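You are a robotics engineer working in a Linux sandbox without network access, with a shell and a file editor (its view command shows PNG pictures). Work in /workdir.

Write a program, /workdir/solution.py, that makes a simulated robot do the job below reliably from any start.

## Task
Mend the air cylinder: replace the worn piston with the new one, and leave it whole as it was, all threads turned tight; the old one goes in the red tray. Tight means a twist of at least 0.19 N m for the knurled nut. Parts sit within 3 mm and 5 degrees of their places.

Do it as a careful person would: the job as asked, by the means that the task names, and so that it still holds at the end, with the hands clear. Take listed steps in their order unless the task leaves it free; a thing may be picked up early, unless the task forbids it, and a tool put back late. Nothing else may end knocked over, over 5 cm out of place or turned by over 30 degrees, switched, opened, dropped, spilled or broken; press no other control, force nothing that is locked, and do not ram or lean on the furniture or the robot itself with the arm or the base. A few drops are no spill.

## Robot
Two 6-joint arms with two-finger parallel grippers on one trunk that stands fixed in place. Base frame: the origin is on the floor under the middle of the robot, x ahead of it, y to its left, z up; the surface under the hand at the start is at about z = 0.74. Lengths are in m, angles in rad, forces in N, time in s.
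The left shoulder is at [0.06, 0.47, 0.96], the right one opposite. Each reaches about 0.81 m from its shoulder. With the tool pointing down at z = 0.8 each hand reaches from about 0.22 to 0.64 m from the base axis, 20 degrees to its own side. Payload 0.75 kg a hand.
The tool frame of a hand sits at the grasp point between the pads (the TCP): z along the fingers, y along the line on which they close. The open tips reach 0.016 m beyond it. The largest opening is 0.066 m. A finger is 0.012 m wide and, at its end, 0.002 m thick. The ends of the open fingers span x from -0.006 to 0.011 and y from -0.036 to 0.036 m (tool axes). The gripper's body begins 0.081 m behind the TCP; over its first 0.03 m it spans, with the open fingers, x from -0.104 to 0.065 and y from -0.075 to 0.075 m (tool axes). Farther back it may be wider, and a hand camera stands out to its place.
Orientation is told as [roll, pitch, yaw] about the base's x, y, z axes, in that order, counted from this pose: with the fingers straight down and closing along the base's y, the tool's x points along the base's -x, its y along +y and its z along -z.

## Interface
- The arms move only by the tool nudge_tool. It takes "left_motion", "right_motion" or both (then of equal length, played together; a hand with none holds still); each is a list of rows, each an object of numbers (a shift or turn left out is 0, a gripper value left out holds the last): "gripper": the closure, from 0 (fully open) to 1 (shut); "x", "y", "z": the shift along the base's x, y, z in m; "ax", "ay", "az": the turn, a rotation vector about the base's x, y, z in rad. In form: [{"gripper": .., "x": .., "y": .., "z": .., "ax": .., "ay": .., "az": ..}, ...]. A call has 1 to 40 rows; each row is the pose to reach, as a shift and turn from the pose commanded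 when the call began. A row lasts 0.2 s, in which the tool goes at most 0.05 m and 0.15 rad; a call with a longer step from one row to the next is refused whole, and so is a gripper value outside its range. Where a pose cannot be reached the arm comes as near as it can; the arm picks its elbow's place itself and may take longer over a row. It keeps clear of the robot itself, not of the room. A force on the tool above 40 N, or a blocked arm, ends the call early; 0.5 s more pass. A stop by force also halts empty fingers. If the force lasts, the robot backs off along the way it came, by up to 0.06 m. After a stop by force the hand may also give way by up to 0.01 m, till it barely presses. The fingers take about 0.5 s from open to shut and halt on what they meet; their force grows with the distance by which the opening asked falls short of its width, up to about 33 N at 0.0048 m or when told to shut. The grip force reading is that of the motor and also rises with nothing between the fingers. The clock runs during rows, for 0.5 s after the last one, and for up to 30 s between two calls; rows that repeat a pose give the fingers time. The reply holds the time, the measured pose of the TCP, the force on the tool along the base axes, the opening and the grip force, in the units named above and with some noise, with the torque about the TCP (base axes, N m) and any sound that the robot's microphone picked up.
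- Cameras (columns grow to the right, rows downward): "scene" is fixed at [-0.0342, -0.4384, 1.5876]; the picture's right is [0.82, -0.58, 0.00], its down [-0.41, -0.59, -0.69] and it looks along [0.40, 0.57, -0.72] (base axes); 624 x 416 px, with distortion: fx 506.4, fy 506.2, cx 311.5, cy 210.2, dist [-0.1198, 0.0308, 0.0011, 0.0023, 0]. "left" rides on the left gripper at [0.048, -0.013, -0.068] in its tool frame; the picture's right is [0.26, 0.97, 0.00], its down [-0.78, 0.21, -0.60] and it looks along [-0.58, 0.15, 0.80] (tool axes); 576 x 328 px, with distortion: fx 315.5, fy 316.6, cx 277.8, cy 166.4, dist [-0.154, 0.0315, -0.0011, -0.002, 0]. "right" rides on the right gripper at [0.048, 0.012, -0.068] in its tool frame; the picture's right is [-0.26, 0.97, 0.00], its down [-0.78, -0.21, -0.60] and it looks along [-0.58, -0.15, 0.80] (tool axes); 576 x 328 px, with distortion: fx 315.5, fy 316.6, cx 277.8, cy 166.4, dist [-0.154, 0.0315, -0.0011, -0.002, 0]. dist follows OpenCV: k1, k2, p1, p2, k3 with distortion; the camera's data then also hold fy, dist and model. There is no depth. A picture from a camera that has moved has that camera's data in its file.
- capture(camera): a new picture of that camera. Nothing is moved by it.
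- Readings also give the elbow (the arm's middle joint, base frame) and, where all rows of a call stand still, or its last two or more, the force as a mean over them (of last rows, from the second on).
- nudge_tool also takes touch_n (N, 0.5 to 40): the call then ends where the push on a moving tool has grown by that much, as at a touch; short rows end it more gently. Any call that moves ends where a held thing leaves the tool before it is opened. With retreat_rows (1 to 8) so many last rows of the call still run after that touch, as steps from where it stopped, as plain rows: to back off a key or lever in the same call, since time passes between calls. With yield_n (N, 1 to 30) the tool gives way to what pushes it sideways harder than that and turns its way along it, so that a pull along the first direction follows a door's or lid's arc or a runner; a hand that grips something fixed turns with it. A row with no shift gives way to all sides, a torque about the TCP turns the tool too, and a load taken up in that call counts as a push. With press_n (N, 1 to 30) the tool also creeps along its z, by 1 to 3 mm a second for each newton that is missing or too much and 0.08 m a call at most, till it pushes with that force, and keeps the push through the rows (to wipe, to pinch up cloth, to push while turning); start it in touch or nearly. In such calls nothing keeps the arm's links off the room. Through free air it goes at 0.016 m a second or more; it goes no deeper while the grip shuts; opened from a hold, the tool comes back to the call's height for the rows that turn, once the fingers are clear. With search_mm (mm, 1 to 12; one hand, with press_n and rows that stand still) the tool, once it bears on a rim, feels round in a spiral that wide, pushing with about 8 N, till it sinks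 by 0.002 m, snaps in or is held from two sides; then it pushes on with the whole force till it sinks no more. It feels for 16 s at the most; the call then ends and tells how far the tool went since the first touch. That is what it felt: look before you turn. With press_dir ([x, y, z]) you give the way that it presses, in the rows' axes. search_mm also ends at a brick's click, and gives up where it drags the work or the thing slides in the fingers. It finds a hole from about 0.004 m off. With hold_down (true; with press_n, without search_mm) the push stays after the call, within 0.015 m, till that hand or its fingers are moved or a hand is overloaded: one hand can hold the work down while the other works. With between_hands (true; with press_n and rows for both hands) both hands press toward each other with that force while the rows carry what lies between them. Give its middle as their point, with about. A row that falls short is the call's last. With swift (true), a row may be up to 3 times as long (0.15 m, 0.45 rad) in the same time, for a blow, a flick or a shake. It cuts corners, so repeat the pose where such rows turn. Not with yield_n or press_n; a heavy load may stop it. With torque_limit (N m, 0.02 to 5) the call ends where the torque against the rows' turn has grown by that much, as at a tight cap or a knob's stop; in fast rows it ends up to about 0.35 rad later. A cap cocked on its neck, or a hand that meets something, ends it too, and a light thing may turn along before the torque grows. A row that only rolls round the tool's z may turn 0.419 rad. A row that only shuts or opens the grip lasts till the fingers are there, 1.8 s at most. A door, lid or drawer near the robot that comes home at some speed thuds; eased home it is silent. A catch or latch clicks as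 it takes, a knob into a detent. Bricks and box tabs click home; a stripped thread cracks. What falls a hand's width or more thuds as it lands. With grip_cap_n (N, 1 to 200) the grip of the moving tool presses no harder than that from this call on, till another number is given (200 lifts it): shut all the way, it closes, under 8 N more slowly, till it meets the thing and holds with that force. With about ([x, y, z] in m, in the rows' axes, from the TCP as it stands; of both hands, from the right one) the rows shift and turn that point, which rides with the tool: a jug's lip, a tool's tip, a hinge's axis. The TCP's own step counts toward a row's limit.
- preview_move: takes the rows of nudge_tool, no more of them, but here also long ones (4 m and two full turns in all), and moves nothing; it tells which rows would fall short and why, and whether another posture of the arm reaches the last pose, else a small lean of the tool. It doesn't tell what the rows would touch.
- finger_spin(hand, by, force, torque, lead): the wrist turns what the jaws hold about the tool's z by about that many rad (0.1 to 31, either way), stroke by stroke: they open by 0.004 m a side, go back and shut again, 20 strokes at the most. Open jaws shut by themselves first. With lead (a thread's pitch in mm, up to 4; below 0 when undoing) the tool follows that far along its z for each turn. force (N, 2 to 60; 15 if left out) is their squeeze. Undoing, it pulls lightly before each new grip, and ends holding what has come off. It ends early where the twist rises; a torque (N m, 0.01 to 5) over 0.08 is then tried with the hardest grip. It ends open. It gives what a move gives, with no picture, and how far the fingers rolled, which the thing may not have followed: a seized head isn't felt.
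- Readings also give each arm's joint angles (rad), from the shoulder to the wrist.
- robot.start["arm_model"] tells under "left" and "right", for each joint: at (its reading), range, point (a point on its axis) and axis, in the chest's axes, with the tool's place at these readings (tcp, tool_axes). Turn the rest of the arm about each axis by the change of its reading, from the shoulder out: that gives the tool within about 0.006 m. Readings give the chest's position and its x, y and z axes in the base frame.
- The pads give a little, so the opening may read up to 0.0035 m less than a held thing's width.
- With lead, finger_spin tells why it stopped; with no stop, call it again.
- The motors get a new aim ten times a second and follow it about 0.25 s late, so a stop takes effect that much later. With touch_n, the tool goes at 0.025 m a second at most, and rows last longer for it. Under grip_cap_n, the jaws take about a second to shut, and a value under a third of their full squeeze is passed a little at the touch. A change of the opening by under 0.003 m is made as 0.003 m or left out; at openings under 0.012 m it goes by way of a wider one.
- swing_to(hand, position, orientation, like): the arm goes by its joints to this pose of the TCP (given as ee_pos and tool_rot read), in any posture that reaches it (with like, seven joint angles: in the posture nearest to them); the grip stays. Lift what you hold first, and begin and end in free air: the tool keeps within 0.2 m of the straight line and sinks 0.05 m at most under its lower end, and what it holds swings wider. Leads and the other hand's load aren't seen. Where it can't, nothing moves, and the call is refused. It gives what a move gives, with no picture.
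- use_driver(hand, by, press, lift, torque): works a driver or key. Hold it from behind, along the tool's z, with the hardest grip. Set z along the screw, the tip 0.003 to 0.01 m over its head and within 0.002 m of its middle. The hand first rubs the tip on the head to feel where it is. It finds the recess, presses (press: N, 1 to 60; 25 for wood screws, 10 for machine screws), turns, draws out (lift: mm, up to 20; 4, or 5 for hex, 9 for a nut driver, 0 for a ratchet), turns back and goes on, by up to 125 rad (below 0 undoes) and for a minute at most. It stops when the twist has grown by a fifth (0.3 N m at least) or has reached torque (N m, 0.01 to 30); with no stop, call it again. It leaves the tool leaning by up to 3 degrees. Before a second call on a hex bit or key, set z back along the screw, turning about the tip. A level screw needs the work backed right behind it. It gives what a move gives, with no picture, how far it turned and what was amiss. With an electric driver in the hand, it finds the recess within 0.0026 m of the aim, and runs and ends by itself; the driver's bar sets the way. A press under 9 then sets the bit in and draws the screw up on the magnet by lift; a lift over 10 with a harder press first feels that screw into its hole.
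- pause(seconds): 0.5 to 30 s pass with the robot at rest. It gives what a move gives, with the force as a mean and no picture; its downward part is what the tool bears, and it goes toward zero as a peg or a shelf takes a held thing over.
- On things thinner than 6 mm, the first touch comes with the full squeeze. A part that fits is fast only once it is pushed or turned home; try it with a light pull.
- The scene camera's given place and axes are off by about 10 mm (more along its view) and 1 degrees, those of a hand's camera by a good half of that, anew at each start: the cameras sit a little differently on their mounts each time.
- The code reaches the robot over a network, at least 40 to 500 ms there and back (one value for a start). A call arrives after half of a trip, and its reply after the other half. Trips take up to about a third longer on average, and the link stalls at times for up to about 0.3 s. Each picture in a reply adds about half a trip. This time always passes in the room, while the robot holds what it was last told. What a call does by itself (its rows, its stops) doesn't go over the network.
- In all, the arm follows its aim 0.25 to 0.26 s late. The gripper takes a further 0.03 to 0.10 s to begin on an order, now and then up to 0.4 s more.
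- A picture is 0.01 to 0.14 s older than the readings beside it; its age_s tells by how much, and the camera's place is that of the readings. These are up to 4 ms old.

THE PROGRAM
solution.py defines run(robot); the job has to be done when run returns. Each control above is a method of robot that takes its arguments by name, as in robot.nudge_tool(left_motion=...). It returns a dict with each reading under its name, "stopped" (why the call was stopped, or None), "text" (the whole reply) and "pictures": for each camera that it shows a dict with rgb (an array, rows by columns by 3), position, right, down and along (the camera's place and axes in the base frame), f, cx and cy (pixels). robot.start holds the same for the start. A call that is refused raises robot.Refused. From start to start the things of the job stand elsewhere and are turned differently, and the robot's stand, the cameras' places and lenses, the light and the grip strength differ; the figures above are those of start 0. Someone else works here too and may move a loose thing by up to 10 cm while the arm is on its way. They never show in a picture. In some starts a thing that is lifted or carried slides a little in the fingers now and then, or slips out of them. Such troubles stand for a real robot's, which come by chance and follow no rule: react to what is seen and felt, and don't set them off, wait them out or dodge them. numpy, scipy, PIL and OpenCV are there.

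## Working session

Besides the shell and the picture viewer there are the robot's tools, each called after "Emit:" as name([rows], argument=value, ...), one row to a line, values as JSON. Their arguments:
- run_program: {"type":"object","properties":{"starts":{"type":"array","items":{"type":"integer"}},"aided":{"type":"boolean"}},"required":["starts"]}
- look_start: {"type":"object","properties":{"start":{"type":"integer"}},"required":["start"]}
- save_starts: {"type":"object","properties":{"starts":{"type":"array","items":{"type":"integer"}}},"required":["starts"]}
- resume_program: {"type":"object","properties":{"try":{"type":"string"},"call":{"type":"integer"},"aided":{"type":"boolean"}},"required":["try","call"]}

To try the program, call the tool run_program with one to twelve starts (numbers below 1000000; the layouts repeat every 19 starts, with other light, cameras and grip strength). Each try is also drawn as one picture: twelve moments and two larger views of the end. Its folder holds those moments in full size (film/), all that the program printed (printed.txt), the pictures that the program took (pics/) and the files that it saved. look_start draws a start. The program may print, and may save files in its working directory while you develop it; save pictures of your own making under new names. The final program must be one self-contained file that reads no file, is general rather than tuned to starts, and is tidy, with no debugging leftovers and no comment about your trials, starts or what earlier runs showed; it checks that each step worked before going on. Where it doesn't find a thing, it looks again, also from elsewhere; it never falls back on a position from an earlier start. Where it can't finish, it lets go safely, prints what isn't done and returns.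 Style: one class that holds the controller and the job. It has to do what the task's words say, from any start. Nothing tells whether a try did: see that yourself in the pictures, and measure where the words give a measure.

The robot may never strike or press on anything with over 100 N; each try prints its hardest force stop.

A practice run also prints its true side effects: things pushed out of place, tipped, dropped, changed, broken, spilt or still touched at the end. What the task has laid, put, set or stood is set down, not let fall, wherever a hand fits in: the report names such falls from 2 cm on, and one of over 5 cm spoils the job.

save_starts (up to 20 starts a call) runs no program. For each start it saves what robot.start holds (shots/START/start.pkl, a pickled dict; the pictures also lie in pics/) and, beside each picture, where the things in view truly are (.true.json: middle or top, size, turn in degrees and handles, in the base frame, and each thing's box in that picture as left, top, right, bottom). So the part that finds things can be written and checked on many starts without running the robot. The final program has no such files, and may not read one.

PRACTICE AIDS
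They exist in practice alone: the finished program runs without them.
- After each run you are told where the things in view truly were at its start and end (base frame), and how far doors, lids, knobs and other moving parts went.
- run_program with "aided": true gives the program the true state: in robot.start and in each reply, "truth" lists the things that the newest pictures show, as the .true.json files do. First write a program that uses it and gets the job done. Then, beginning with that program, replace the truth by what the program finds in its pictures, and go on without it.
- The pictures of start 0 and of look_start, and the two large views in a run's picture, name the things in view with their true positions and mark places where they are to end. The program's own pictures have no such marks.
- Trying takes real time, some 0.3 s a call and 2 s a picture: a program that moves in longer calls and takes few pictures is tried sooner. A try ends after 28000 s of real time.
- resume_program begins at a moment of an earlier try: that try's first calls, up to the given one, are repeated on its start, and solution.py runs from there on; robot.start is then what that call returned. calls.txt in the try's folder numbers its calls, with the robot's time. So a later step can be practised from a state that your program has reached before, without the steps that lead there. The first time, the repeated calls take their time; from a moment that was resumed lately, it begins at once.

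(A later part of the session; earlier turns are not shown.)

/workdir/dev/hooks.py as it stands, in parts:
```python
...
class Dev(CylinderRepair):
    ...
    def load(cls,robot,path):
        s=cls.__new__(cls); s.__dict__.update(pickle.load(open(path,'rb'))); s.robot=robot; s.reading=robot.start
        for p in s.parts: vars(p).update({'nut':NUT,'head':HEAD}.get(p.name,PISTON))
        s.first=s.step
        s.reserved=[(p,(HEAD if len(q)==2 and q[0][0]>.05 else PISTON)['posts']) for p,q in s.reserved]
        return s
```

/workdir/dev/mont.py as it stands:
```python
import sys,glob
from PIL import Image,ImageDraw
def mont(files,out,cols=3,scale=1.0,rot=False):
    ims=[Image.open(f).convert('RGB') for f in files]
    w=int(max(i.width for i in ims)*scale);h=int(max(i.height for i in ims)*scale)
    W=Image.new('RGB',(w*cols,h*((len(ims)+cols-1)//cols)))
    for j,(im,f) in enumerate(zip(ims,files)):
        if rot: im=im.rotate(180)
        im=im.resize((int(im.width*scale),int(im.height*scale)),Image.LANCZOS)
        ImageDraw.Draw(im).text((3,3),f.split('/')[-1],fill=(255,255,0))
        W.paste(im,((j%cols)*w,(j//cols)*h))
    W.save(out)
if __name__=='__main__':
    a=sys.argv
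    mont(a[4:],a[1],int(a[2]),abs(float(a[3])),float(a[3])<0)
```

Emit:
run_program(starts=[2,5,4,3,10,15], aided=true)

```text
start 2: the program crashed; ended at 1174 s after 516 calls; force stops 1, the hardest at 53 N; side effects: none; picture: runs/026_start2/film.png
truly, at the start (base frame, m): new piston middle [0.51, -0.178, 0.802], turned -157.0 degrees; cylinder head middle [0.376, -0.16, 0.839], turned -90.0 degrees; knurled nut middle [0.338, -0.122, 0.846], turned -90.0 degrees; knurled nut middle [0.414, -0.122, 0.846], turned -90.0 degrees; knurled nut middle [0.338, -0.198, 0.846], turned -90.0 degrees; knurled nut middle [0.414, -0.198, 0.846], turned -90.0 degrees; worn piston middle [0.376, -0.16, 0.832], turned -90.0 degrees; red tray top [0.381, 0.081, 0.744], turned -87.0 degrees; red tray middle [0.381, 0.081, 0.755], turned -87.0 degrees; black plug middle [0.462, 0.215, 0.746], turned -90.0 degrees; black lead middle [0.338, 0.24, 0.743]; black plug middle [0.462, 0.265, 0.746], turned -90.0 degrees; black plug middle [0.462, 0.315, 0.746], turned -90.0 degrees; black lead middle [0.338, 0.34, 0.743]; cylinder leaflet middle [0.725, -0.109, 0.873], turned -90.0 degrees; black plug middle [0.462, 0.365, 0.746], turned -90.0 degrees
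truly, at the end (base frame, m): new piston middle [0.376, -0.16, 0.832], turned -147.0 degrees; cylinder head middle [0.375, -0.161, 0.839], turned -90.0 degrees; knurled nut middle [0.338, -0.122, 0.847], turned 171.0 degrees; knurled nut middle [0.414, -0.122, 0.846], turned -142.0 degrees; knurled nut middle [0.338, -0.198, 0.846], turned -136.0 degrees; knurled nut middle [0.414, -0.198, 0.847], turned 125.0 degrees; worn piston middle [0.366, 0.109, 0.806], turned -73.0 degrees; red tray top [0.381, 0.081, 0.744], turned -87.0 degrees; red tray middle [0.381, 0.081, 0.755], turned -87.0 degrees; cylinder leaflet middle [0.725, -0.109, 0.873], turned -90.0 degrees; black lead middle [0.338, 0.34, 0.743]; black plug middle [0.462, 0.414, 0.746], turned -90.0 degrees; black plug middle [0.462, 0.365, 0.746], turned -90.0 degrees; black plug middle [0.462, 0.315, 0.746], turned -90.0 degrees; black plug middle [0.462, 0.215, 0.746], turned -90.0 degrees; black lead middle [0.338, 0.24, 0.743]
Traceback (most recent call last):
  File "solution.py", line 1625, in run
    j=Dev(robot); j.truth=robot.start.get('truth'); j.run(); log('END',j.n,j.reading['clock'])
                                                    ~~~~~^^
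  File "solution.py", line 1496, in run
    steps[0][1]()
    ~~~~~~~~~~~^^
  File "solution.py", line 1610, in g
    log('== #%d t=%s %s cpu %.0f'%(self.n,self.reading['clock'],name,time.process_time())); self.step=k; self.dump('s%d'%k); f()
                                                                                                                             ~^^
  File "solution.py", line 1482, in tighten_nuts
    self.persist(lambda: self.tighten(nut, twist), "tighten a nut")
    ~~~~~~~~~~~~^^^^^^^^^^^^^^^^^^^^^^^^^^^^^^^^^^^^^^^^^^^^^^^^^^^
  File "solution.py", line 1249, in persist
    if attempt():
       ~~~~~~~^^
  File "solution.py", line 1482, in <lambda>
    self.persist(lambda: self.tighten(nut, twist), "tighten a nut")
                         ~~~~~~~~~~~~^^^^^^^^^^^^
  File "solution.py", line 1591, in tighten
    try: r=super().tighten(nut,tw); log(' tightened',self.nuts.index(nut),tw,round(nut.gave,2)); return r
                                                     ~~~~~~~~~~~~~~~^^^^^
ValueError: The truth value of an array with more than one element is ambiguous. Use a.any() or a.all()

start 5: the program crashed; ended at 1219 s after 503 calls; force stops 0; side effects: none; picture: runs/026_start5/film.png
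truly, at the start (base frame, m): new piston middle [0.292, 0.015, 0.802], turned 166.0 degrees; cylinder head middle [0.376, -0.16, 0.839], turned -90.0 degrees; knurled nut middle [0.338, -0.122, 0.846], turned -90.0 degrees; knurled nut middle [0.414, -0.122, 0.846], turned -90.0 degrees; knurled nut middle [0.338, -0.198, 0.846], turned -90.0 degrees; knurled nut middle [0.414, -0.198, 0.846], turned -90.0 degrees; worn piston middle [0.376, -0.16, 0.832], turned -90.0 degrees; red tray top [0.458, 0.03, 0.744], turned -88.0 degrees; red tray middle [0.458, 0.03, 0.755], turned -88.0 degrees; black lead middle [0.338, 0.24, 0.743]; black plug middle [0.462, 0.215, 0.746], turned -90.0 degrees; black plug middle [0.462, 0.265, 0.746], turned -90.0 degrees; black plug middle [0.462, 0.315, 0.746], turned -90.0 degrees; black lead middle [0.338, 0.34, 0.743]; cylinder leaflet middle [0.725, -0.119, 0.873], turned -75.0 degrees
truly, at the end (base frame, m): new piston middle [0.376, -0.16, 0.832], turned 145.0 degrees; cylinder head middle [0.376, -0.161, 0.839], turned -90.0 degrees; knurled nut middle [0.338, -0.122, 0.847], turned 77.0 degrees; knurled nut middle [0.414, -0.122, 0.846], turned -42.0 degrees; knurled nut middle [0.338, -0.198, 0.846], turned -20.0 degrees; knurled nut middle [0.414, -0.198, 0.847], turned -172.0 degrees; worn piston middle [0.464, 0.029, 0.806], turned -83.0 degrees; red tray top [0.458, 0.03, 0.744], turned -88.0 degrees; red tray middle [0.458, 0.03, 0.755], turned -88.0 degrees; cylinder leaflet middle [0.725, -0.119, 0.873], turned -75.0 degrees; black lead middle [0.338, 0.34, 0.743]; black plug middle [0.462, 0.215, 0.746], turned -90.0 degrees; black lead middle [0.338, 0.24, 0.743]; black plug middle [0.462, 0.265, 0.746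], turned -90.0 degrees
Traceback (most recent call last):
  File "solution.py", line 1625, in run
    j=Dev(robot); j.truth=robot.start.get('truth'); j.run(); log('END',j.n,j.reading['clock'])
                                                    ~~~~~^^
  File "solution.py", line 1496, in run
    steps[0][1]()
    ~~~~~~~~~~~^^
  File "solution.py", line 1610, in g
    log('== #%d t=%s %s cpu %.0f'%(self.n,self.reading['clock'],name,time.process_time())); self.step=k; self.dump('s%d'%k); f()
                                                                                                                             ~^^
  File "solution.py", line 1482, in tighten_nuts
    self.persist(lambda: self.tighten(nut, twist), "tighten a nut")
    ~~~~~~~~~~~~^^^^^^^^^^^^^^^^^^^^^^^^^^^^^^^^^^^^^^^^^^^^^^^^^^^
  File "solution.py", line 1249, in persist
    if attempt():
       ~~~~~~~^^
  File "solution.py", line 1482, in <lambda>
    self.persist(lambda: self.tighten(nut, twist), "tighten a nut")
                         ~~~~~~~~~~~~^^^^^^^^^^^^
  File "solution.py", line 1591, in tighten
    try: r=super().tighten(nut,tw); log(' tightened',self.nuts.index(nut),tw,round(nut.gave,2)); return r
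                                                     ~~~~~~~~~~~~~~~^^^^^
ValueError: The truth value of an array with more than one element is ambiguous. Use a.any() or a.all()

start 4: the program ran to its end; ended at 996 s after 409 calls; force stops 0; side effects: none; picture: runs/026_start4/film.png
truly, at the start (base frame, m): new piston middle [0.347, 0.23, 0.802], turned 67.0 degrees; cylinder head middle [0.426, 0.04, 0.839], turned -90.0 degrees; knurled nut middle [0.388, 0.078, 0.846], turned -90.0 degrees; knurled nut middle [0.464, 0.078, 0.846], turned -90.0 degrees; knurled nut middle [0.388, 0.002, 0.846], turned -90.0 degrees; knurled nut middle [0.464, 0.002, 0.846], turned -90.0 degrees; worn piston middle [0.426, 0.04, 0.832], turned -90.0 degrees; red tray top [0.505, 0.247, 0.744], turned -102.0 degrees; red tray middle [0.505, 0.247, 0.755], turned -102.0 degrees; black lead middle [0.388, 0.44, 0.743]; black plug middle [0.512, 0.415, 0.746], turned -90.0 degrees; black plug middle [0.512, 0.465, 0.746], turned -90.0 degrees; black lead middle [0.388, 0.54, 0.743]; black plug middle [0.512, 0.515, 0.746], turned -90.0 degrees; black plug middle [0.512, 0.565, 0.746], turned -90.0 degrees; cylinder leaflet middle [0.75, 0.124, 0.873], turned -104.0 degrees
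truly, at the end (base frame, m): new piston middle [0.504, 0.247, 0.806], turned 80.0 degrees; cylinder head middle [0.314, 0.338, 0.757], turned -92.0 degrees; knurled nut middle [0.285, -0.021, 0.749], turned -110.0 degrees; knurled nut middle [0.285, 0.11, 0.749], turned -132.0 degrees; knurled nut middle [0.313, 0.149, 0.749], turned -148.0 degrees; knurled nut middle [0.336, -0.088, 0.749], turned -84.0 degrees; worn piston middle [0.51, 0.377, 0.809], turned -50.0 degrees; red tray top [0.505, 0.247, 0.744], turned -102.0 degrees; black lead middle [0.388, 0.44, 0.743]; black lead middle [0.388, 0.54, 0.743]; black plug middle [0.512, 0.465, 0.746], turned -90.0 degrees; black plug middle [0.512, 0.515, 0.746], turned -90.0 degrees; black plug middle [0.512, 0.565, 0.746], turned -90.0 degrees; black plug middle [0.512, 0.614, 0.746], turned -90.0 degrees; red tray middle [0.505, 0.247, 0.755], turned -102.0 degrees
Stopped because the new piston is not to be found. Not done: fitting the new piston, fitting the head, running on the nuts, tightening the nuts.

start 3: the program ran to its end; ended at 202 s after 82 calls; force stops 0; side effects: none; picture: runs/026_start3/film.png
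truly, at the start (base frame, m): new piston middle [0.333, 0.22, 0.802], turned 21.0 degrees; cylinder head middle [0.426, -0.01, 0.839], turned -90.0 degrees; knurled nut middle [0.388, 0.028, 0.846], turned -90.0 degrees; knurled nut middle [0.464, 0.028, 0.846], turned -90.0 degrees; knurled nut middle [0.388, -0.048, 0.846], turned -90.0 degrees; knurled nut middle [0.464, -0.048, 0.846], turned -90.0 degrees; worn piston middle [0.426, -0.01, 0.832], turned -90.0 degrees; red tray top [0.52, 0.146, 0.744], turned 75.0 degrees; red tray middle [0.52, 0.146, 0.755], turned 75.0 degrees; black lead middle [0.388, 0.39, 0.743]; black plug middle [0.512, 0.365, 0.746], turned -90.0 degrees; black plug middle [0.512, 0.415, 0.746], turned -90.0 degrees; black lead middle [0.388, 0.49, 0.743]
truly, at the end (base frame, m): new piston middle [0.333, 0.22, 0.802], turned 21.0 degrees; cylinder head middle [0.426, -0.01, 0.839], turned -90.0 degrees; knurled nut middle [0.388, 0.028, 0.846], turned -90.0 degrees; knurled nut middle [0.464, 0.028, 0.846], turned -90.0 degrees; knurled nut middle [0.287, 0.058, 0.749], turned -85.0 degrees; knurled nut middle [0.464, -0.048, 0.846], turned -90.0 degrees; worn piston middle [0.426, -0.01, 0.832], turned -90.0 degrees; red tray top [0.52, 0.146, 0.744], turned 75.0 degrees; black lead middle [0.388, 0.49, 0.743]; black lead middle [0.388, 0.39, 0.743]; black plug middle [0.512, 0.465, 0.746], turned -90.0 degrees; black plug middle [0.512, 0.415, 0.746], turned -90.0 degrees; black plug middle [0.512, 0.515, 0.746], turned -90.0 degrees; black plug middle [0.512, 0.365, 0.746], turned -90.0 degrees
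Stopped because a pose is out of the left arm's reach. Not done: taking off the nuts, lifting off the head, putting the worn piston in the tray, fitting the new piston, fitting the head, running on the nuts, tightening the nuts.

start 10: the program crashed; ended at 1113 s after 502 calls; force stops 0; side effects: none; picture: runs/026_start10/film.png
truly, at the start (base frame, m): new piston middle [0.323, 0.053, 0.802], turned 16.0 degrees; cylinder head middle [0.426, -0.11, 0.839], turned -90.0 degrees; knurled nut middle [0.388, -0.072, 0.846], turned -90.0 degrees; knurled nut middle [0.464, -0.072, 0.846], turned -90.0 degrees; knurled nut middle [0.388, -0.148, 0.846], turned -90.0 degrees; knurled nut middle [0.464, -0.148, 0.846], turned -90.0 degrees; worn piston middle [0.426, -0.11, 0.832], turned -90.0 degrees; red tray top [0.496, 0.083, 0.744], turned -69.0 degrees; red tray middle [0.496, 0.083, 0.755], turned -69.0 degrees; black lead middle [0.388, 0.29, 0.743]; black plug middle [0.512, 0.265, 0.746], turned -90.0 degrees; black lead middle [0.388, 0.39, 0.743]
truly, at the end (base frame, m): new piston middle [0.426, -0.11, 0.832], turned 1.0 degrees; cylinder head middle [0.427, -0.109, 0.839], turned -90.0 degrees; knurled nut middle [0.388, -0.072, 0.847], turned 138.0 degrees; knurled nut middle [0.464, -0.072, 0.846], turned -68.0 degrees; knurled nut middle [0.388, -0.148, 0.846], turned -47.0 degrees; knurled nut middle [0.464, -0.148, 0.847], turned -27.0 degrees; worn piston middle [0.493, 0.091, 0.806], turned -83.0 degrees; red tray top [0.496, 0.083, 0.744], turned -69.0 degrees; red tray middle [0.496, 0.083, 0.755], turned -69.0 degrees; cylinder leaflet middle [0.775, -0.103, 0.873], turned -107.0 degrees; black lead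 middle [0.388, 0.29, 0.743]; black plug middle [0.512, 0.265, 0.746], turned -90.0 degrees
Traceback (most recent call last):
  File "solution.py", line 1625, in run
    j=Dev(robot); j.truth=robot.start.get('truth'); j.run(); log('END',j.n,j.reading['clock'])
                                                    ~~~~~^^
  File "solution.py", line 1496, in run
    steps[0][1]()
    ~~~~~~~~~~~^^
  File "solution.py", line 1610, in g
    log('== #%d t=%s %s cpu %.0f'%(self.n,self.reading['clock'],name,time.process_time())); self.step=k; self.dump('s%d'%k); f()
                                                                                                                             ~^^
  File "solution.py", line 1482, in tighten_nuts
    self.persist(lambda: self.tighten(nut, twist), "tighten a nut")
    ~~~~~~~~~~~~^^^^^^^^^^^^^^^^^^^^^^^^^^^^^^^^^^^^^^^^^^^^^^^^^^^
  File "solution.py", line 1249, in persist
    if attempt():
       ~~~~~~~^^
  File "solution.py", line 1482, in <lambda>
    self.persist(lambda: self.tighten(nut, twist), "tighten a nut")
                         ~~~~~~~~~~~~^^^^^^^^^^^^
  File "solution.py", line 1591, in tighten
    try: r=super().tighten(nut,tw); log(' tightened',self.nuts.index(nut),tw,round(nut.gave,2)); return r
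                                                     ~~~~~~~~~~~~~~~^^^^^
ValueError: The truth value of an array with more than one element is ambiguous. Use a.any() or a.all()

start 15: the program crashed; ended at 1300 s after 491 calls; force stops 0; side effects: none; picture: runs/026_start15/film.png
truly, at the start (base frame, m): new piston middle [0.361, 0.038, 0.802], turned 178.0 degrees; cylinder head middle [0.426, -0.11, 0.839], turned -90.0 degrees; knurled nut middle [0.388, -0.072, 0.846], turned -90.0 degrees; knurled nut middle [0.464, -0.072, 0.846], turned -90.0 degrees; knurled nut middle [0.388, -0.148, 0.846], turned -90.0 degrees; knurled nut middle [0.464, -0.148, 0.846], turned -90.0 degrees; worn piston middle [0.426, -0.11, 0.832], turned -90.0 degrees; red tray top [0.511, 0.06, 0.744], turned -101.0 degrees; red tray middle [0.511, 0.06, 0.755], turned -101.0 degrees; black lead middle [0.388, 0.29, 0.743]; black plug middle [0.512, 0.265, 0.746], turned -90.0 degrees; black lead middle [0.388, 0.39, 0.743]; cylinder leaflet middle [0.74, -0.007, 0.873], turned -93.0 degrees
truly, at the end (base frame, m): new piston middle [0.426, -0.11, 0.832], turned 163.0 degrees; cylinder head middle [0.427, -0.11, 0.839], turned -90.0 degrees; knurled nut middle [0.388, -0.072, 0.847], turned 112.0 degrees; knurled nut middle [0.464, -0.072, 0.846], turned -43.0 degrees; knurled nut middle [0.388, -0.148, 0.846], turned 9.0 degrees; knurled nut middle [0.464, -0.148, 0.847], turned 71.0 degrees; worn piston middle [0.514, 0.059, 0.806], turned -86.0 degrees; red tray top [0.511, 0.06, 0.744], turned -101.0 degrees; red tray middle [0.511, 0.06, 0.755], turned -101.0 degrees; cylinder leaflet middle [0.74, -0.007, 0.873], turned -93.0 degrees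; black plug middle [0.512, 0.265, 0.746], turned -90.0 degrees
Traceback (most recent call last):
  File "solution.py", line 1625, in run
    j=Dev(robot); j.truth=robot.start.get('truth'); j.run(); log('END',j.n,j.reading['clock'])
                                                    ~~~~~^^
  File "solution.py", line 1496, in run
    steps[0][1]()
    ~~~~~~~~~~~^^
  File "solution.py", line 1610, in g
    log('== #%d t=%s %s cpu %.0f'%(self.n,self.reading['clock'],name,time.process_time())); self.step=k; self.dump('s%d'%k); f()
                                                                                                                             ~^^
  File "solution.py", line 1482, in tighten_nuts
    self.persist(lambda: self.tighten(nut, twist), "tighten a nut")
    ~~~~~~~~~~~~^^^^^^^^^^^^^^^^^^^^^^^^^^^^^^^^^^^^^^^^^^^^^^^^^^^
  File "solution.py", line 1249, in persist
    if attempt():
       ~~~~~~~^^
  File "solution.py", line 1482, in <lambda>
    self.persist(lambda: self.tighten(nut, twist), "tighten a nut")
                         ~~~~~~~~~~~~^^^^^^^^^^^^
  File "solution.py", line 1591, in tighten
    try: r=super().tighten(nut,tw); log(' tightened',self.nuts.index(nut),tw,round(nut.gave,2)); return r
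                                                     ~~~~~~~~~~~~~~~^^^^^
ValueError: The truth value of an array with more than one element is ambiguous. Use a.any() or a.all()
```

```bash
cd /workdir; tail -12 /tmp/top.txt; for s in 2 5 10 15 4 3; do echo "--- $s"; grep "^==\|^!!" runs/026_start$s/dev.log | cut -c1-200; done
```

```text
  PID USER      PR  NI    VIRT    RES    SHR S  %CPU  %MEM     TIME+ COMMAND
 4730 agent     20   0    8484   5572   3312 R   4.9   0.1   0:00.01 top
    1 root      10 -10   69920  17576   9144 S   0.0   0.4   0:40.08 process_a+
    2 root      20   0       0      0      0 S   0.0   0.0   0:00.03 kthreadd
    3 root      20   0       0      0      0 S   0.0   0.0   0:00.00 pool_work+
    4 root       0 -20       0      0      0 I   0.0   0.0   0:00.00 kworker/R+
  PID USER      PR  NI    VIRT    RES    SHR S  %CPU  %MEM     TIME+ COMMAND
    1 root      10 -10   69372  17024   9144 S   4.9   0.4   0:40.15 process_a+
 4661 agent     20   0  464684 160784  54316 S   4.9   3.9   0:26.34 python3.13
 4664 agent     20   0  463976 159976  54224 S   4.9   3.9   0:28.18 python3.13
    2 root      20   0       0      0      0 S   0.0   0.0   0:00.03 kthreadd
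    3 root      20   0       0      0      0 S   0.0   0.0   0:00.00 pool_work+
--- 2
== #0 t=0.0 finding the parts cpu 1
== #46 t=107.5 taking off the nuts cpu 35
== #178 t=484.7 lifting off the head cpu 50
== #195 t=521.6 putting the worn piston in the tray cpu 52
== #229 t=581.2 fitting the new piston cpu 60
== #258 t=639.9 fitting the head cpu 65
== #281 t=683.1 running on the nuts cpu 68
!! #366 t=895.1 nudge_tool | stopped in row 10 (right hand): the force on the tool passed its limit at 53 N (the readings are from after the stop); the commanded pose is now the measured one
!! #371 t=904.9 nudge_tool | stopped in row 5 (right hand): the held thing left the tool; the commanded pose is now the measured one
!! RECOVER the fingers came off a nut | persist attempt run_on stroke stroke
== #449 t=1097.5 tightening the nuts cpu 82
--- 5
== #0 t=0.0 finding the parts cpu 1
== #47 t=100.4 taking off the nuts cpu 24
!! RECOVER a pose is out of the right arm's reach | persist attempt put_aside set_down set_down move follow follow solve
== #198 t=558.3 lifting off the head cpu 65
== #218 t=605.2 putting the worn piston in the tray cpu 69
== #252 t=668.1 fitting the new piston cpu 76
== #278 t=724.0 fitting the head cpu 80
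== #301 t=768.1 running on the nuts cpu 82
== #441 t=1142.7 tightening the nuts cpu 93
--- 10
== #0 t=0.0 finding the parts cpu 1
== #47 t=94.5 taking off the nuts cpu 25
!! #187 t=477.0 nudge_tool | heard: thud / stopped in row 11 (right hand): the held thing left the tool; the commanded pose is now the measured one
!! RECOVER the nut slipped out of the fingers | persist attempt put_aside set_down set_down travel cross move follow follow send
== #198 t=494.9 lifting off the head cpu 44
== #216 t=528.8 putting the worn piston in the tray cpu 46
== #248 t=584.8 fitting the new piston cpu 51
== #273 t=637.2 fitting the head cpu 54
== #299 t=692.2 running on the nuts cpu 66
== #440 t=1046.2 tightening the nuts cpu 76
--- 15
== #0 t=0.0 finding the parts cpu 1
== #46 t=113.9 taking off the nuts cpu 26
== #190 t=567.7 lifting off the head cpu 50
== #207 t=608.2 putting the worn piston in the tray cpu 54
== #239 t=678.7 fitting the new piston cpu 59
== #264 t=742.0 fitting the head cpu 62
== #286 t=791.3 running on the nuts cpu 65
== #429 t=1207.1 tightening the nuts cpu 77
--- 4
== #0 t=0.0 finding the parts cpu 1
== #45 t=111.2 taking off the nuts cpu 26
== #198 t=585.5 lifting off the head cpu 37
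== #220 t=644.4 putting the worn piston in the tray cpu 40
!! RECOVER the red tray is not to be found | persist attempt lay_in_tray find_tray find_tray
== #282 t=764.3 fitting the new piston cpu 51
!! RECOVER the new piston is not to be found | persist attempt locate locate
!! RECOVER the new piston is not to be found | persist attempt locate locate
!! RECOVER the new piston is not to be found | persist attempt locate locate
!! RECOVER the new piston is not to be found | persist attempt locate locate
!! RECOVER the new piston is not to be found | run g fit_piston fit bring persist
--- 3
== #0 t=0.0 finding the parts cpu 1
== #46 t=95.4 taking off the nuts cpu 23
!! RECOVER a pose is out of the left arm's reach | persist attempt locate locate travel cross solve
!! RECOVER a pose is out of the left arm's reach | persist attempt locate locate travel cross solve
!! RECOVER a pose is out of the left arm's reach | persist attempt locate locate travel cross solve
!! RECOVER a pose is out of the left arm's reach | run g remove_nuts take_off bring persist
```

```bash
cd /workdir; awk '/fitting the new piston/,/#380/' runs/026_start2/dev.log | grep -v "sight right True" | cut -c1-175 | head -90; for s in 2 5 10 15; do tail -2 runs/026_start$s/dev.log | cut -c1-900; done
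```

```text
== #229 t=581.2 fitting the new piston cpu 60
 #236 near new piston [(0.19, 28)] None NONE err [-18.2  40.4  -0.7] tilt 0.5/0
 #236 scan right new piston [(0.84, 147)] [134.8 -19.4 -99.4] err [ 0.9 -1.5 -0.9] tilt 0.1/0
 #240 near new piston [(0.84, 172)] [ 135.1  -19.2 -100.1] err [ 1.1 -0.9 -1.6] tilt 0.2/0
 #240 located new piston right lean 0.00 home
  #243 r rise 0.030 pos 0.7 0.9 29.2 | tilt 0.01 q7 0.02 | lag 0 -5 -1 -2 6 4 | F 0.8 0.6 -4.6 Mz 0.01 | open 0.0155 32.7
  #244 grip new piston 0.66 85 13 contact [ 1.2 -0.2  6. ] axis [0.012 0.003] at [136.6 -17.2 -71.7] err [ 1.6 -1.9 -3.3] tilt 1.1/0 F [0.8, 0.6, -4.6]
  #248 grip new piston 0.68 88 13 contact [ 0.6 -0.3  5.1] axis [-0.001  0.004] at [-0.7  0.2 33.6] err [ 0.8  0.6 -1.9] tilt 0.6/1 F [-0.1, 0.8, -4.7]
  #248 sight right False 0.59 45 -0.8 -0.2 -0.2 2.2 -0.9 0.4
  #250 grip new piston 0.72 91 13 contact [ 0.6 -0.3  4.1] axis [-0.003  0.006] at [0.6 0.4 0.1] err [ 0.6  0.5 -1.4] tilt 0.1/0 F [-1.0, -1.3, -4.6]
  pass_rim 0.052000000000000005 0.012
  #252 r rim 7 part [ 1.   0.3 41.3] pos 0.8 -0.2 1.3 | tilt 0.01 q7 0.02 | lag 2 6 0 -2 2 3 | F -0.1 -0.9 -5.0 Mz 0.0 | open 0.0155 33.0
  pass_rim 0.008 0.011
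  #253 r rim 16 part [ 1.5  1.  -1. ] pos 1.3 0.4 2.0 | tilt 0.01 q7 0.01 | lag 3 5 5 -4 -1 5 | F -1.2 -1.2 -2.8 Mz 0.0 | open 0.0155 32.6
  #253 r release z=29.0 pos 378.3 -183.1 871.0 | tilt 0.01 q7 0.01 | lag 3 5 5 -4 -1 5 | F -1.2 -1.2 -2.8 Mz 0.0 | open 0.0155 32.6
 #258 near new piston [(0.61, 39), (0.42, 32), (0.4, 38), (0.33, 32), (0.43, 77)] [  0.1   0.3 -68.8] err [ 0.3  0.5 -0.3] tilt 0.3/0
 #258 located new piston right lean 0.00 [  1.5   1.  -68.9]
== #258 t=639.9 fitting the head cpu 65
 #262 near head [(0.87, 179)] [ -75.8 -184.3  -80.9] err [-1.8 -0.3  1.1] tilt 0.1/0
 #262 located head right lean 0.00 home
  #265 r rise 0.030 pos 1.6 0.9 29.6 | tilt 0.01 q7 -0.27 | lag 2 -5 2 -5 5 9 | F 1.0 0.8 -7.1 Mz 0.04 | open 0.0345 32.8
  #266 grip head 0.89 133 7 contact [ 1.3 -0.1  8.5] axis [-0.009  0.001] at [ -74.4 -182.7  -51.2] err [-1.4  0.3  1.8] tilt 0.2/0 F [1.0, 0.8, -7.1]
  #270 grip head 0.80 120 7 contact [ 1.4 -0.1  8.5] axis [-0.003  0.005] at [ 1.5  0.2 94.8] err [-0.5  0.2  0.8] tilt 0.4/0 F [0.8, 1.4, -5.0]
  #270 sight right False 0.00 0 0.0 0.0 0.0 0.0 0.0 0.0
  pass_rim 0.07300000000000001 0.012
  #272 r rim 7 part [-0.2 -0.2 61.8] pos -0.2 -0.2 0.8 | tilt 0.01 q7 0.02 | lag 0 6 -1 0 1 -3 | F -1.5 -1.5 -5.5 Mz 0.02 | open 0.0345 32.6
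  #273 grip head 0.91 136 7 contact [ 1.3 -0.1  8.5] axis [-0.004  0.008] at [-0.1 -0.2 61.8] err [-0.1 -0.2  0.8] tilt 0.2/0 F [-1.5, -1.5, -5.5]
  #273 sight right False 0.00 0 0.0 0.0 0.0 0.0 0.0 0.0
  pass_rim 0.03 0.01
  #275 r rim 7 part [ 0.4  0.6 20.7] pos 0.4 0.6 0.7 | tilt 0.01 q7 0.01 | lag 1 2 6 -3 -4 0 | F 0.3 0.3 -4.6 Mz 0.02 | open 0.0345 32.8
  pass_rim 0.007 0.01
  #276 r rim 9 part [0.9 0.5 0.8] pos 0.8 0.6 3.8 | tilt 0.01 q7 0.02 | lag 0 7 9 3 -11 -4 | F -3.1 -2.8 5.0 Mz -0.03 | open 0.0345 33.1
  #276 r release z=82.8 pos 378.5 -182.6 858.3 | tilt 0.01 q7 0.02 | lag 0 7 9 3 -11 -4 | F -3.1 -2.8 5.0 Mz -0.03 | open 0.0345 33.1
 #281 near head [(0.9, 146), (0.4, 68), (0.33, 58), (0.24, 41), (0.38, 60)] [0.6 0.8 0.4] err [ 0.6 -0.2  0.4] tilt 0.1/0
 #281 located head right lean 0.00 [0.8 0.5 0.9]
== #281 t=683.1 running on the nuts cpu 68
 #285 near nut [(0.74, 46)] [  94.  -135.2  -97.1] err [-1.  -2.2  0.4] tilt 0.1/0
 #285 located nut right lean 0.00 home
  #288 r rise 0.030 pos -1.3 0.1 28.0 | tilt 0.01 q7 -0.48 | lag -1 -6 -3 -1 1 1 | F -0.9 0.3 -1.1 Mz 0.02 | open 0.0232 33.8
  #289 grip nut 0.68 41 13 contact [ 1.1 -0.   6.8] axis [-0.005 -0.002] at [  92.3 -135.2  -68.4] err [-1.7 -2.2  1.1] tilt 0.3/0 F [-0.9, 0.3, -1.1]
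  #293 grip nut 0.72 43 13 contact [ 0.9 -0.   7. ] axis [-0.009  0.003] at [-38.8 -36.9  32.7] err [-0.8  0.2  0.2] tilt 0.3/0 F [0.2, 1.2, 0.8]
  pass_rim 0.014 0.007500000000000001
  #295 r rim 5 part [ 0.2 -0.2  7.9] pos 0.2 -0.3 1.4 | tilt 0.01 q7 0.02 | lag 0 5 1 0 -2 -1 | F -2.1 -1.3 4.9 Mz -0.03 | open 0.0232 33.0
  #297 r stroke 2.9 h=6.3 pos 1.0 0.8 24.4 | tilt 0.02 q7 2.89 | lag -1 25 5 0 -17 11 | F -6.3 -6.6 17.1 Mz 0.01 | open 0.0238 32.9
  #300 r stroke 2.9 h=5.2 pos 0.2 0.2 21.9 | tilt 0.00 q7 2.89 | lag 0 -4 -5 2 9 12 | F 3.4 2.6 -3.2 Mz 0.05 | open 0.0232 32.8
  #302 r stroke 2.9 h=4.0 pos -0.0 -0.4 21.7 | tilt 0.00 q7 2.89 | lag 2 -4 -3 -1 4 14 | F 1.1 0.6 -0.3 Mz 0.04 | open 0.0232 32.5
  #304 r stroke 2.9 h=2.9 pos 0.2 0.0 21.5 | tilt 0.00 q7 2.90 | lag 0 -3 -3 0 5 6 | F 0.2 0.5 -0.3 Mz 0.02 | open 0.0232 32.9
  #306 r stroke 2.9 h=1.7 pos 0.3 -0.1 21.2 | tilt 0.00 q7 2.90 | lag 1 -2 -2 0 3 5 | F 2.1 1.9 -3.6 Mz 0.02 | open 0.0232 33.0
  #308 r stroke 2.9 h=0.6 pos 0.5 0.6 21.1 | tilt 0.01 q7 2.89 | lag 0 -1 -2 0 6 12 | F 1.7 0.5 -0.7 Mz 0.0 | open 0.0232 32.9
 #315 near nut [(0.9, 56), (0.9, 56), (0.9, 56), (0.29, 18), (0.34, 21), (0.95, 59)] [-38.4 -37.6   0.3] err [-0.4  0.4 -0.2] tilt 0.0/0
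 #315 located nut right lean 0.00 [-38.5 -37.5   0.6]
 #319 near nut [(0.79, 49)] [  94.3 -185.9  -97.3] err [-0.8 -1.9  0.2] tilt 0.1/0
 #319 located nut right lean 0.00 home
  #322 r rise 0.030 pos -1.4 -0.2 27.7 | tilt 0.00 q7 -0.48 | lag 0 -7 -2 -2 -1 4 | F -0.3 0.3 -1.6 Mz -0.01 | open 0.024 33.2
  #323 grip nut 0.71 44 13 contact [-0.7 -0.1  6.4] axis [-0.028 -0.005] at [  93.  -186.2  -68.8] err [-1.8 -2.1  1.7] tilt 1.8/0 F [-0.3, 0.3, -1.6]
  #327 grip nut 0.73 45 13 contact [-0.5 -0.1  6.2] axis [ 0.012 -0.012] at [38.4 37.9 32.8] err [ 0.3 -0.4  0.3] tilt 2.4/2 F [-0.7, -0.8, -0.7]
  #327 sight right False 0.88 51 -0.5 0.4 0.4 0.7 1.2 -2.6
  pass_rim 0.014 0.007500000000000001
  #329 r rim 5 part [ 0.  -0.3  8.2] pos 0.1 -0.3 1.7 | tilt 0.02 q7 0.03 | lag 0 4 4 0 -6 3 | F -1.0 -0.7 7.5 Mz 0.02 | open 0.024 33.5
  #331 r stroke 2.9 h=6.3 pos -0.4 -0.7 22.8 | tilt 0.01 q7 2.89 | lag 0 21 1 0 -10 9 | F -6.0 -7.0 14.8 Mz 0.02 | open 0.0232 33.0
  #334 r stroke 2.9 h=5.2 pos -0.4 -0.2 21.2 | tilt 0.00 q7 2.89 | lag 0 -6 -3 0 4 11 | F 2.2 1.6 -1.8 Mz -0.01 | open 0.0232 33.7
  #336 r stroke 2.9 h=4.0 pos -0.3 -0.1 20.9 | tilt 0.00 q7 2.89 | lag 0 -5 -4 -2 6 10 | F 2.0 0.6 -2.4 Mz 0.03 | open 0.0232 33.1
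  #338 r stroke 2.9 h=2.9 pos 0.4 0.6 21.5 | tilt 0.00 q7 2.89 | lag 0 -4 -1 -2 5 9 | F 0.7 1.4 -0.2 Mz 0.04 | open 0.0232 33.2
  #340 r stroke 2.9 h=1.7 pos 0.3 0.4 21.2 | tilt 0.00 q7 2.89 | lag 0 -2 -3 -1 7 9 | F 2.1 2.8 -0.7 Mz 0.05 | open 0.0232 33.5
  #342 r stroke 2.9 h=0.6 pos 0.0 -0.3 21.0 | tilt 0.00 q7 2.89 | lag 0 -1 -3 0 2 15 | F 0.3 -0.6 -0.2 Mz 0.02 | open 0.0235 33.0
  #349 sight right False 0.98 40 -0.3 0.4 0.3 -0.0 -0.5 0.1
 #349 near nut [(0.82, 51), (0.85, 53), (0.82, 51), (0.82, 51), (0.27, 17), (0.82, 51)] [38.6 37.5  0.3] err [ 0.6 -0.5 -0.2] tilt 0.1/0
 #349 located nut right lean 0.00 [38.5 37.5  0.6]
 #353 near nut [(0.82, 50)] [  44.6 -195.6  -97.9] err [-1.4 -1.6 -0.4] tilt 0.0/0
 #353 located nut right lean 0.00 home
  #356 r rise 0.030 pos 0.7 0.3 28.5 | tilt 0.00 q7 0.02 | lag -1 -8 2 2 2 0 | F 1.6 0.2 -1.6 Mz 0.0 | open 0.0235 33.4
  #357 grip nut 0.75 46 7 contact [ 0.7 -0.1  5.4] axis [-0.027 -0.001] at [  44.4 -195.7  -68.1] err [-1.3 -1.6  1.4] tilt 1.6/0 F [1.6, 0.2, -1.6]
  #361 grip nut 0.74 45 13 contact [ 0.7 -0.2  5.4] axis [-0.023 -0.002] at [-38.8  37.7  31.3] err [ 0.2 -0.3 -0.2] tilt 0.2/1 F [-1.5, -0.7, -0.8]
  pass_rim 0.014 0.007500000000000001
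  #363 r rim 5 part [ 0.1 -0.5  7.6] pos 0.1 -0.5 1.1 | tilt 0.02 q7 0.02 | lag 1 3 3 1 -6 1 | F -0.6 -1.5 6.8 Mz 0.01 | open 0.0235 33.1
  #365 r stroke 2.9 h=6.3 pos 0.7 1.5 22.3 | tilt 0.04 q7 2.89 | lag 0 22 4 -2 -9 15 | F -3.7 -6.0 12.2 Mz 0.0 | open 0.0235 33.2
!! #366 t=895.1 nudge_tool | stopped in row 10 (right hand): the force on the tool passed its limit at 53 N (the readings are from after the stop); the commanded pose is now t
!! #371 t=904.9 nudge_tool | stopped in row 5 (right hand): the held thing left the tool; the commanded pose is now the measured one
  #372 r stroke 2.9 h=6.3 pos -19.6 9.7 20.4 | tilt 0.03 q7 1.63 | lag 0 0 1 0 -3 0 | F -0.4 -0.7 0.3 Mz 0.03 | open 0.0 25.6
!! RECOVER the fingers came off a nut | persist attempt run_on stroke stroke
  #506 r stroke -1.0 h=0.0 pos -0.6 0.4 21.5 | tilt 0.00 q7 -1.00 | lag 0 0 1 -2 1 0 | F 0.2 0.1 2.3 Mz 0.0 | open 0.024 32.8
    -1.00:-0.01/-0.05 -0.92:0.03/0.05 -0.85:0.05/0.08 -0.76:0.03/0.01 -0.56:0.04/0.01 -0.37:0.07/0.02 -0.17:0.08/0.03 0.03:0.09/0.02 0.23:0.09/0.00 0.31:0.07/0.05 0.51:0.10/0.02 0.59:0.07/0.02 0.79:0.08/0.04 0.99:0.09/0.02 -1.00:0.00/0.00 -0.81:0.07/0.02 -0.61:0.08/0.06 -0.41:0.09/0.01 -0.21:0.09/0.04 -0.13:0.06/0.01 0.07:0.10/0.13 0.14:0.18/0.12
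  #493 r stroke -1.0 h=0.9 pos 0.0 -0.2 22.4 | tilt 0.00 q7 -1.00 | lag 0 1 1 0 0 -4 | F -0.5 0.3 1.0 Mz -0.01 | open 0.0234 33.4
    -1.00:-0.01/-0.02 -0.93:0.07/0.03 -0.85:0.08/0.03 -0.77:0.05/0.00 -0.57:0.07/0.01 -0.36:0.03/0.05 -0.17:0.07/0.01 0.03:0.05/0.02 0.23:0.09/0.02 0.43:0.07/0.01 0.63:0.04/-0.01 0.83:0.08/0.04 1.03:0.05/0.04 -1.00:-0.03/-0.01 -0.81:0.07/0.08 -0.61:0.08/0.04 -0.41:0.09/0.02 -0.33:0.04/0.03 -0.13:0.08/0.07 0.06:0.12/0.13 0.14:0.16/0.13
  #493 r stroke -1.0 h=0.8 pos -0.7 1.0 25.1 | tilt 0.00 q7 -1.00 | lag -2 4 6 -1 -5 -3 | F -2.0 -1.2 3.1 Mz -0.03 | open 0.0234 33.0
    -1.00:-0.04/0.03 -0.93:0.05/0.01 -0.85:0.07/0.05 -0.77:0.08/0.05 -0.57:0.05/0.02 -0.36:0.03/0.02 -0.17:0.08/0.04 0.03:0.09/0.03 0.23:0.09/0.04 0.31:0.06/0.02 0.52:0.02/0.03 0.71:0.06/0.05 0.91:0.08/0.03 1.11:0.05/0.02 -1.00:-0.03/-0.03 -0.81:0.06/0.02 -0.61:0.05/0.05 -0.41:0.06/0.05 -0.21:0.10/0.02 -0.13:0.05/0.06 0.06:0.16/0.14
  #481 r stroke -1.0 h=0.8 pos -0.5 1.0 21.6 | tilt 0.00 q7 -1.00 | lag -1 -6 -1 -3 3 -2 | F 0.4 0.4 0.5 Mz -0.01 | open 0.024 33.0
    -0.99:-0.04/0.03 -0.93:0.08/0.00 -0.85:0.07/0.05 -0.77:0.08/0.03 -0.57:0.06/0.03 -0.37:0.07/0.05 -0.17:0.05/0.01 0.03:0.06/0.04 0.23:0.08/0.03 0.43:0.06/0.04 0.64:0.03/0.01 0.83:0.06/0.04 1.04:0.04/0.03 -1.00:-0.01/-0.01 -0.81:0.06/0.02 -0.61:0.09/0.07 -0.53:0.06/0.05 -0.33:0.10/0.07 -0.25:0.09/0.05 -0.06:0.12/0.06 0.02:0.15/0.12
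```

```bash
cd /workdir; awk '/putting the worn/,/#300/' runs/026_start4/dev.log | grep -v "sight .* True" | cut -c1-190 | head -48; echo; sed -n '/#187/,/#198/p' runs/026_start10/dev.log | cut -c1-200
```

```text
== #220 t=644.4 putting the worn piston in the tray cpu 40
 #224 near worn piston [(0.97, 64), (0.67, 51), (0.67, 64), (0.49, 47), (0.47, 101)] [  0.1   0.1 -67.5] err [-0.1  0.2  1. ] tilt 0.2/0
 #224 located worn piston left lean 0.24 home
  #227 l rise 0.099 pos 0.1 -0.1 101.1 | tilt 0.24 q7 -0.05 | lag 0 0 -2 -1 2 0 | F -0.6 0.3 -5.5 Mz 0.02 | open 0.0154 32.7
  #228 grip worn piston 0.84 118 7 contact [-1.6  0.1  5.3] axis [-0.232 -0.002] at [ 0.5 -0.5 33.3] err [ 0.3 -0.3 -0.2] tilt 0.3/0 F [-0.6, 0.3, -5.5]
  #232 grip worn piston 0.86 120 7 contact [-1.4  0.1  5.2] axis [-0.231 -0.002] at [ 81.5 207.1 -37.7] err [ 3.2 -0.9  0.8] tilt 0.2/0 F [1.9, -0.2, -3.5]
!! RECOVER the red tray is not to be found | persist attempt lay_in_tray find_tray find_tray
  #235 l rise 0.020 pos -0.8 0.1 19.5 | tilt 0.24 q7 -0.05 | lag 0 -1 -6 0 3 -1 | F -0.7 -0.2 -5.2 Mz 0.02 | open 0.0154 33.0
  #236 grip worn piston 0.89 126 7 contact [-1.6  0.1  5.4] axis [-0.232 -0.002] at [ 80.8 207.3 -18.3] err [ 3.6 -0.8  0.2] tilt 0.2/0 F [-0.7, -0.2, -5.2]
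 #236 set_down worn piston [ 87.3 342.8 -98. ]
  #240 grip worn piston 0.82 115 7 contact [-1.5  0.1  5.2] axis [-0.232 -0.003] at [ 86.9 343.9 -63.2] err [ 5.1 -0.3  1.3] tilt 0.2/0 F [-1.0, 0.2, -4.3]
  #241 l release z=11.3 pos 513.4 366.6 853.8 | tilt 0.27 q7 -0.04 | lag -6 25 10 4 4 -5 | F -0.2 -1.3 7.7 Mz 0.02 | open 0.0159 33.3
 #249 near worn piston [(0.48, 106)] None NONE err [10.6  1.3  4.8] tilt 2.1/11
 #249 scan left worn piston [(0.48, 107)] None 
 #253 scan left worn piston [(0.59, 138)] None 
 #255 scan scene worn piston [(0.93, 205)] [-50.9 145.6 -99.7] err [-134.8 -191.5   -8.2] tilt 0.2/11
 #258 near worn piston [(0.91, 182)] [-50.1 144.6 -99.2] err [-134.  -192.8   -7.7] tilt 0.3/11
 #258 located worn piston left lean 0.00 home
 #260 tray [ 80.7 206.2 -98. ] 78 [(array([ 0.079,  0.207, -0.083]), -102.0)]
  #263 l rise 0.030 pos 0.3 -0.5 29.1 | tilt 0.00 q7 -0.05 | lag 0 -5 0 0 3 -4 | F 0.5 0.1 -4.8 Mz 0.01 | open 0.0154 32.9
  #264 grip worn piston 0.88 138 7 contact [1.4 0.3 3.4] axis [-0.002  0.002] at [-50.1 143.8 -69.2] err [-134.  -193.1   22.3] tilt 0.2/11 F [0.5, 0.1, -4.8]
  #268 grip worn piston 0.83 130 7 contact [1.6 0.2 3.1] axis [-0.001  0.001] at [ 80.7 206.7 -37.6] err [  -3.3 -130.2   53.9] tilt 0.0/11 F [0.8, -0.6, -4.0]
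 #270 tray [ 80.7 206.2 -98. ] 78 [(array([ 0.079,  0.207, -0.083]), -102.0)]
 #270 set_down worn piston [ 80.7 206.2 -94. ]
  #272 grip worn piston 0.80 125 7 contact [1.5 0.3 3.2] axis [-0.003  0.002] at [ 80.6 206.5 -59.9] err [  -3.3 -130.5   31.6] tilt 0.1/11 F [1.4, -1.2, -4.1]
  #273 l release z=3.8 pos 505.1 232.4 845.0 | tilt 0.00 q7 -0.05 | lag 1 4 6 0 -6 -1 | F -0.3 0.2 1.6 Mz -0.01 | open 0.0154 32.4
 #278 tray [ 80.7 206.2 -98. ] 78 [(array([ 0.079,  0.207, -0.083]), -102.0)]
 #280 near worn piston [(0.87, 195)] [ 82.2 205.9 -95.9] err [  -1.7 -131.3   -4.4] tilt 0.2/11
 #280 located worn piston left lean 0.00 [ 81.7 206.  -94.1]
 #282 tray [ 80.7 206.2 -98. ] 78 [(array([ 0.079,  0.207, -0.083]), -102.0)]
== #282 t=764.3 fitting the new piston cpu 51
 #286 near new piston [(0.21, 48)] None NONE err [-153.9  -14.6   -6.3] tilt 0.3/0
 #286 scan left new piston [(0.53, 71)] None 
 #290 scan left new piston [(0.52, 113)] None 
 #292 scan scene new piston [(0.51, 124)] None 
 #292 scan right new piston [(0.65, 51)] None 
 #295 scan left new piston [(0.53, 120)] None 
 #298 scan left new piston [(0.56, 134)] None 
 #301 scan left new piston [(0.58, 139)] None 
 #304 scan left new piston [(0.48, 94)] None 
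 #307 scan left new piston [(0.55, 112)] None 
 #310 scan left new piston [(0.59, 141)] None 
!! RECOVER the new piston is not to be found | persist attempt locate locate
 #316 near new piston [(0.18, 42)] None NONE err [-153.9  -14.6   -6.3] tilt 0.3/0
 #316 scan left new piston [(0.64, 58)] None 
 #320 scan left new piston [(0.62, 64)] None 
 #322 scan scene new piston [(0.6, 126)] None 
 #322 scan right new piston [(0.54, 50)] None 

!! #187 t=477.0 nudge_tool | heard: thud / stopped in row 11 (right hand): the held thing left the tool; the commanded pose is now the measured one
!! RECOVER the nut slipped out of the fingers | persist attempt put_aside set_down set_down travel cross move follow follow send
 #193 near nut [(0.21, 3)] None NONE err [-31.4 -51.  146.9] tilt 0.2/0
 #193 scan right nut [(0.78, 49)] [-11.  -97.7 -99.8] err [-1.  -0.7 -1.3] tilt 0.0/180
 #196 near nut [(0.69, 43)] [ -10.6  -97.4 -101.2] err [-0.6 -0.4 -2.7] tilt 0.0/180
 #196 located nut right lean 0.00 [-128.8  -39.4  -98. ]
 #198 near nut [(0.74, 46)] [ -10.8  -97.2 -101.6] err [-0.8 -0.3 -3.1] tilt 0.0/180
```

View /workdir/runs/026_start4/film.png

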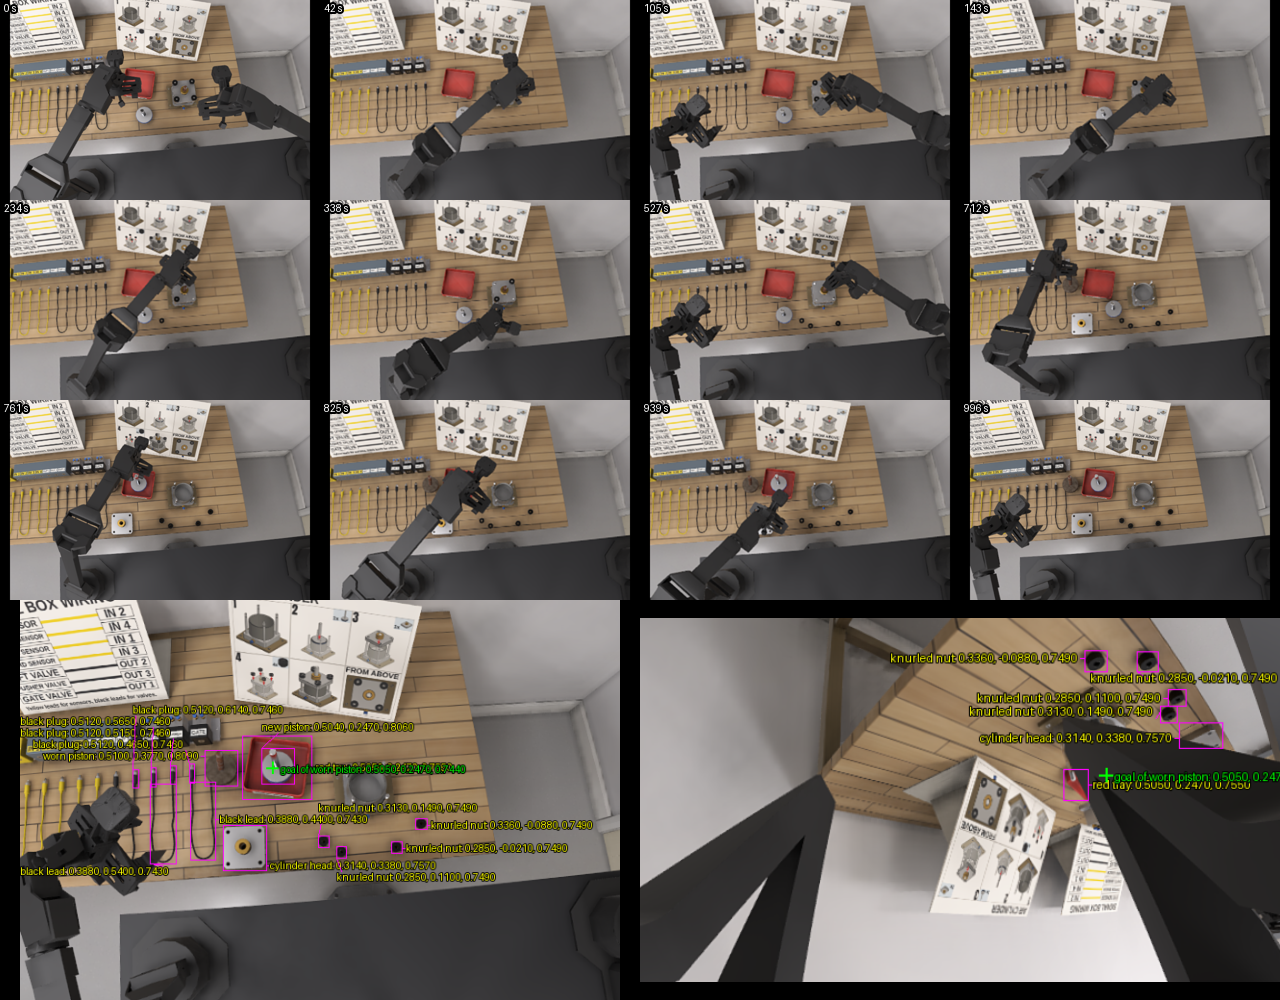

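```bash
cd /workdir; grep "nut" runs/026_start10/dev.log | grep "180\|/17" | cut -c1-170 | tail -8; python3 - <<'E'
import pickle,glob
f=sorted(glob.glob('/workdir/runs/026_start10/caps/*.pkl'))[-1]
for t in pickle.load(open(f,'rb'))['truth']:
    if 'nut' in t['name']: print({k:v for k,v in t.items() if k!='box'})
E
ls runs/026_start10/caps | sed -n '/019[0-9].*png/p'; python3 dev/mont.py /tmp/o.png 2 1.3 runs/026_start10/caps/0193*.png runs/026_start10/caps/0196*.png $(ls runs/026_start10/caps/*.png | tail -2)
```

```text
 #193 scan right nut [(0.78, 49)] [-11.  -97.7 -99.8] err [-1.  -0.7 -1.3] tilt 0.0/180
 #196 near nut [(0.69, 43)] [ -10.6  -97.4 -101.2] err [-0.6 -0.4 -2.7] tilt 0.0/180
 #198 near nut [(0.74, 46)] [ -10.8  -97.2 -101.6] err [-0.8 -0.3 -3.1] tilt 0.0/180
 #409 near nut [(0.65, 40)] [ -11.2  -97.4 -101.7] err [-1.2 -0.4 -3.2] tilt 0.0/180
  #413 grip nut 0.68 40 13 contact [ 1.9  0.1 13.3] axis [ 0.004 -0.01 ] at [ -7.1 -97.2 -75.1] err [-0.2 -0.4 -4.6] tilt 1.1/180 F [2.8, 1.3, -1.5]
  #417 grip nut 0.65 39 13 contact [ 2.  -0.  12.9] axis [-0.048 -0.007] at [ 36.9 -39.   32.3] err [-0.7 -0.7 -4.2] tilt 3.1/179 F [0.5, -0.4, 0.1]
 #440 near nut [(0.82, 49), (0.35, 22), (0.39, 24), (0.35, 22), (0.19, 12), (0.81, 48)] [ 37.7 -38.4  -4.5] err [-0.3 -0.5 -5. ] tilt 0.1/180
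{'name': 'knurled nut', 'centre': [0.464, -0.072, 0.847], 'size': [0.025, 0.025, 0.017], 'yaw': 113.0, 'tilt': 0, 'foot_top_z': [0.839, 0.856]}
{'name': 'knurled nut', 'centre': [0.388, -0.148, 0.846], 'size': [0.025, 0.025, 0.017], 'yaw': -47.0, 'tilt': 0, 'foot_top_z': [0.838, 0.855]}
{'name': 'knurled nut', 'centre': [0.464, -0.148, 0.847], 'size': [0.025, 0.025, 0.017], 'yaw': -27.0, 'tilt': 180, 'foot_top_z': [0.838, 0.855]}
0193_right.png
0196_right.png
0198_right.png
```

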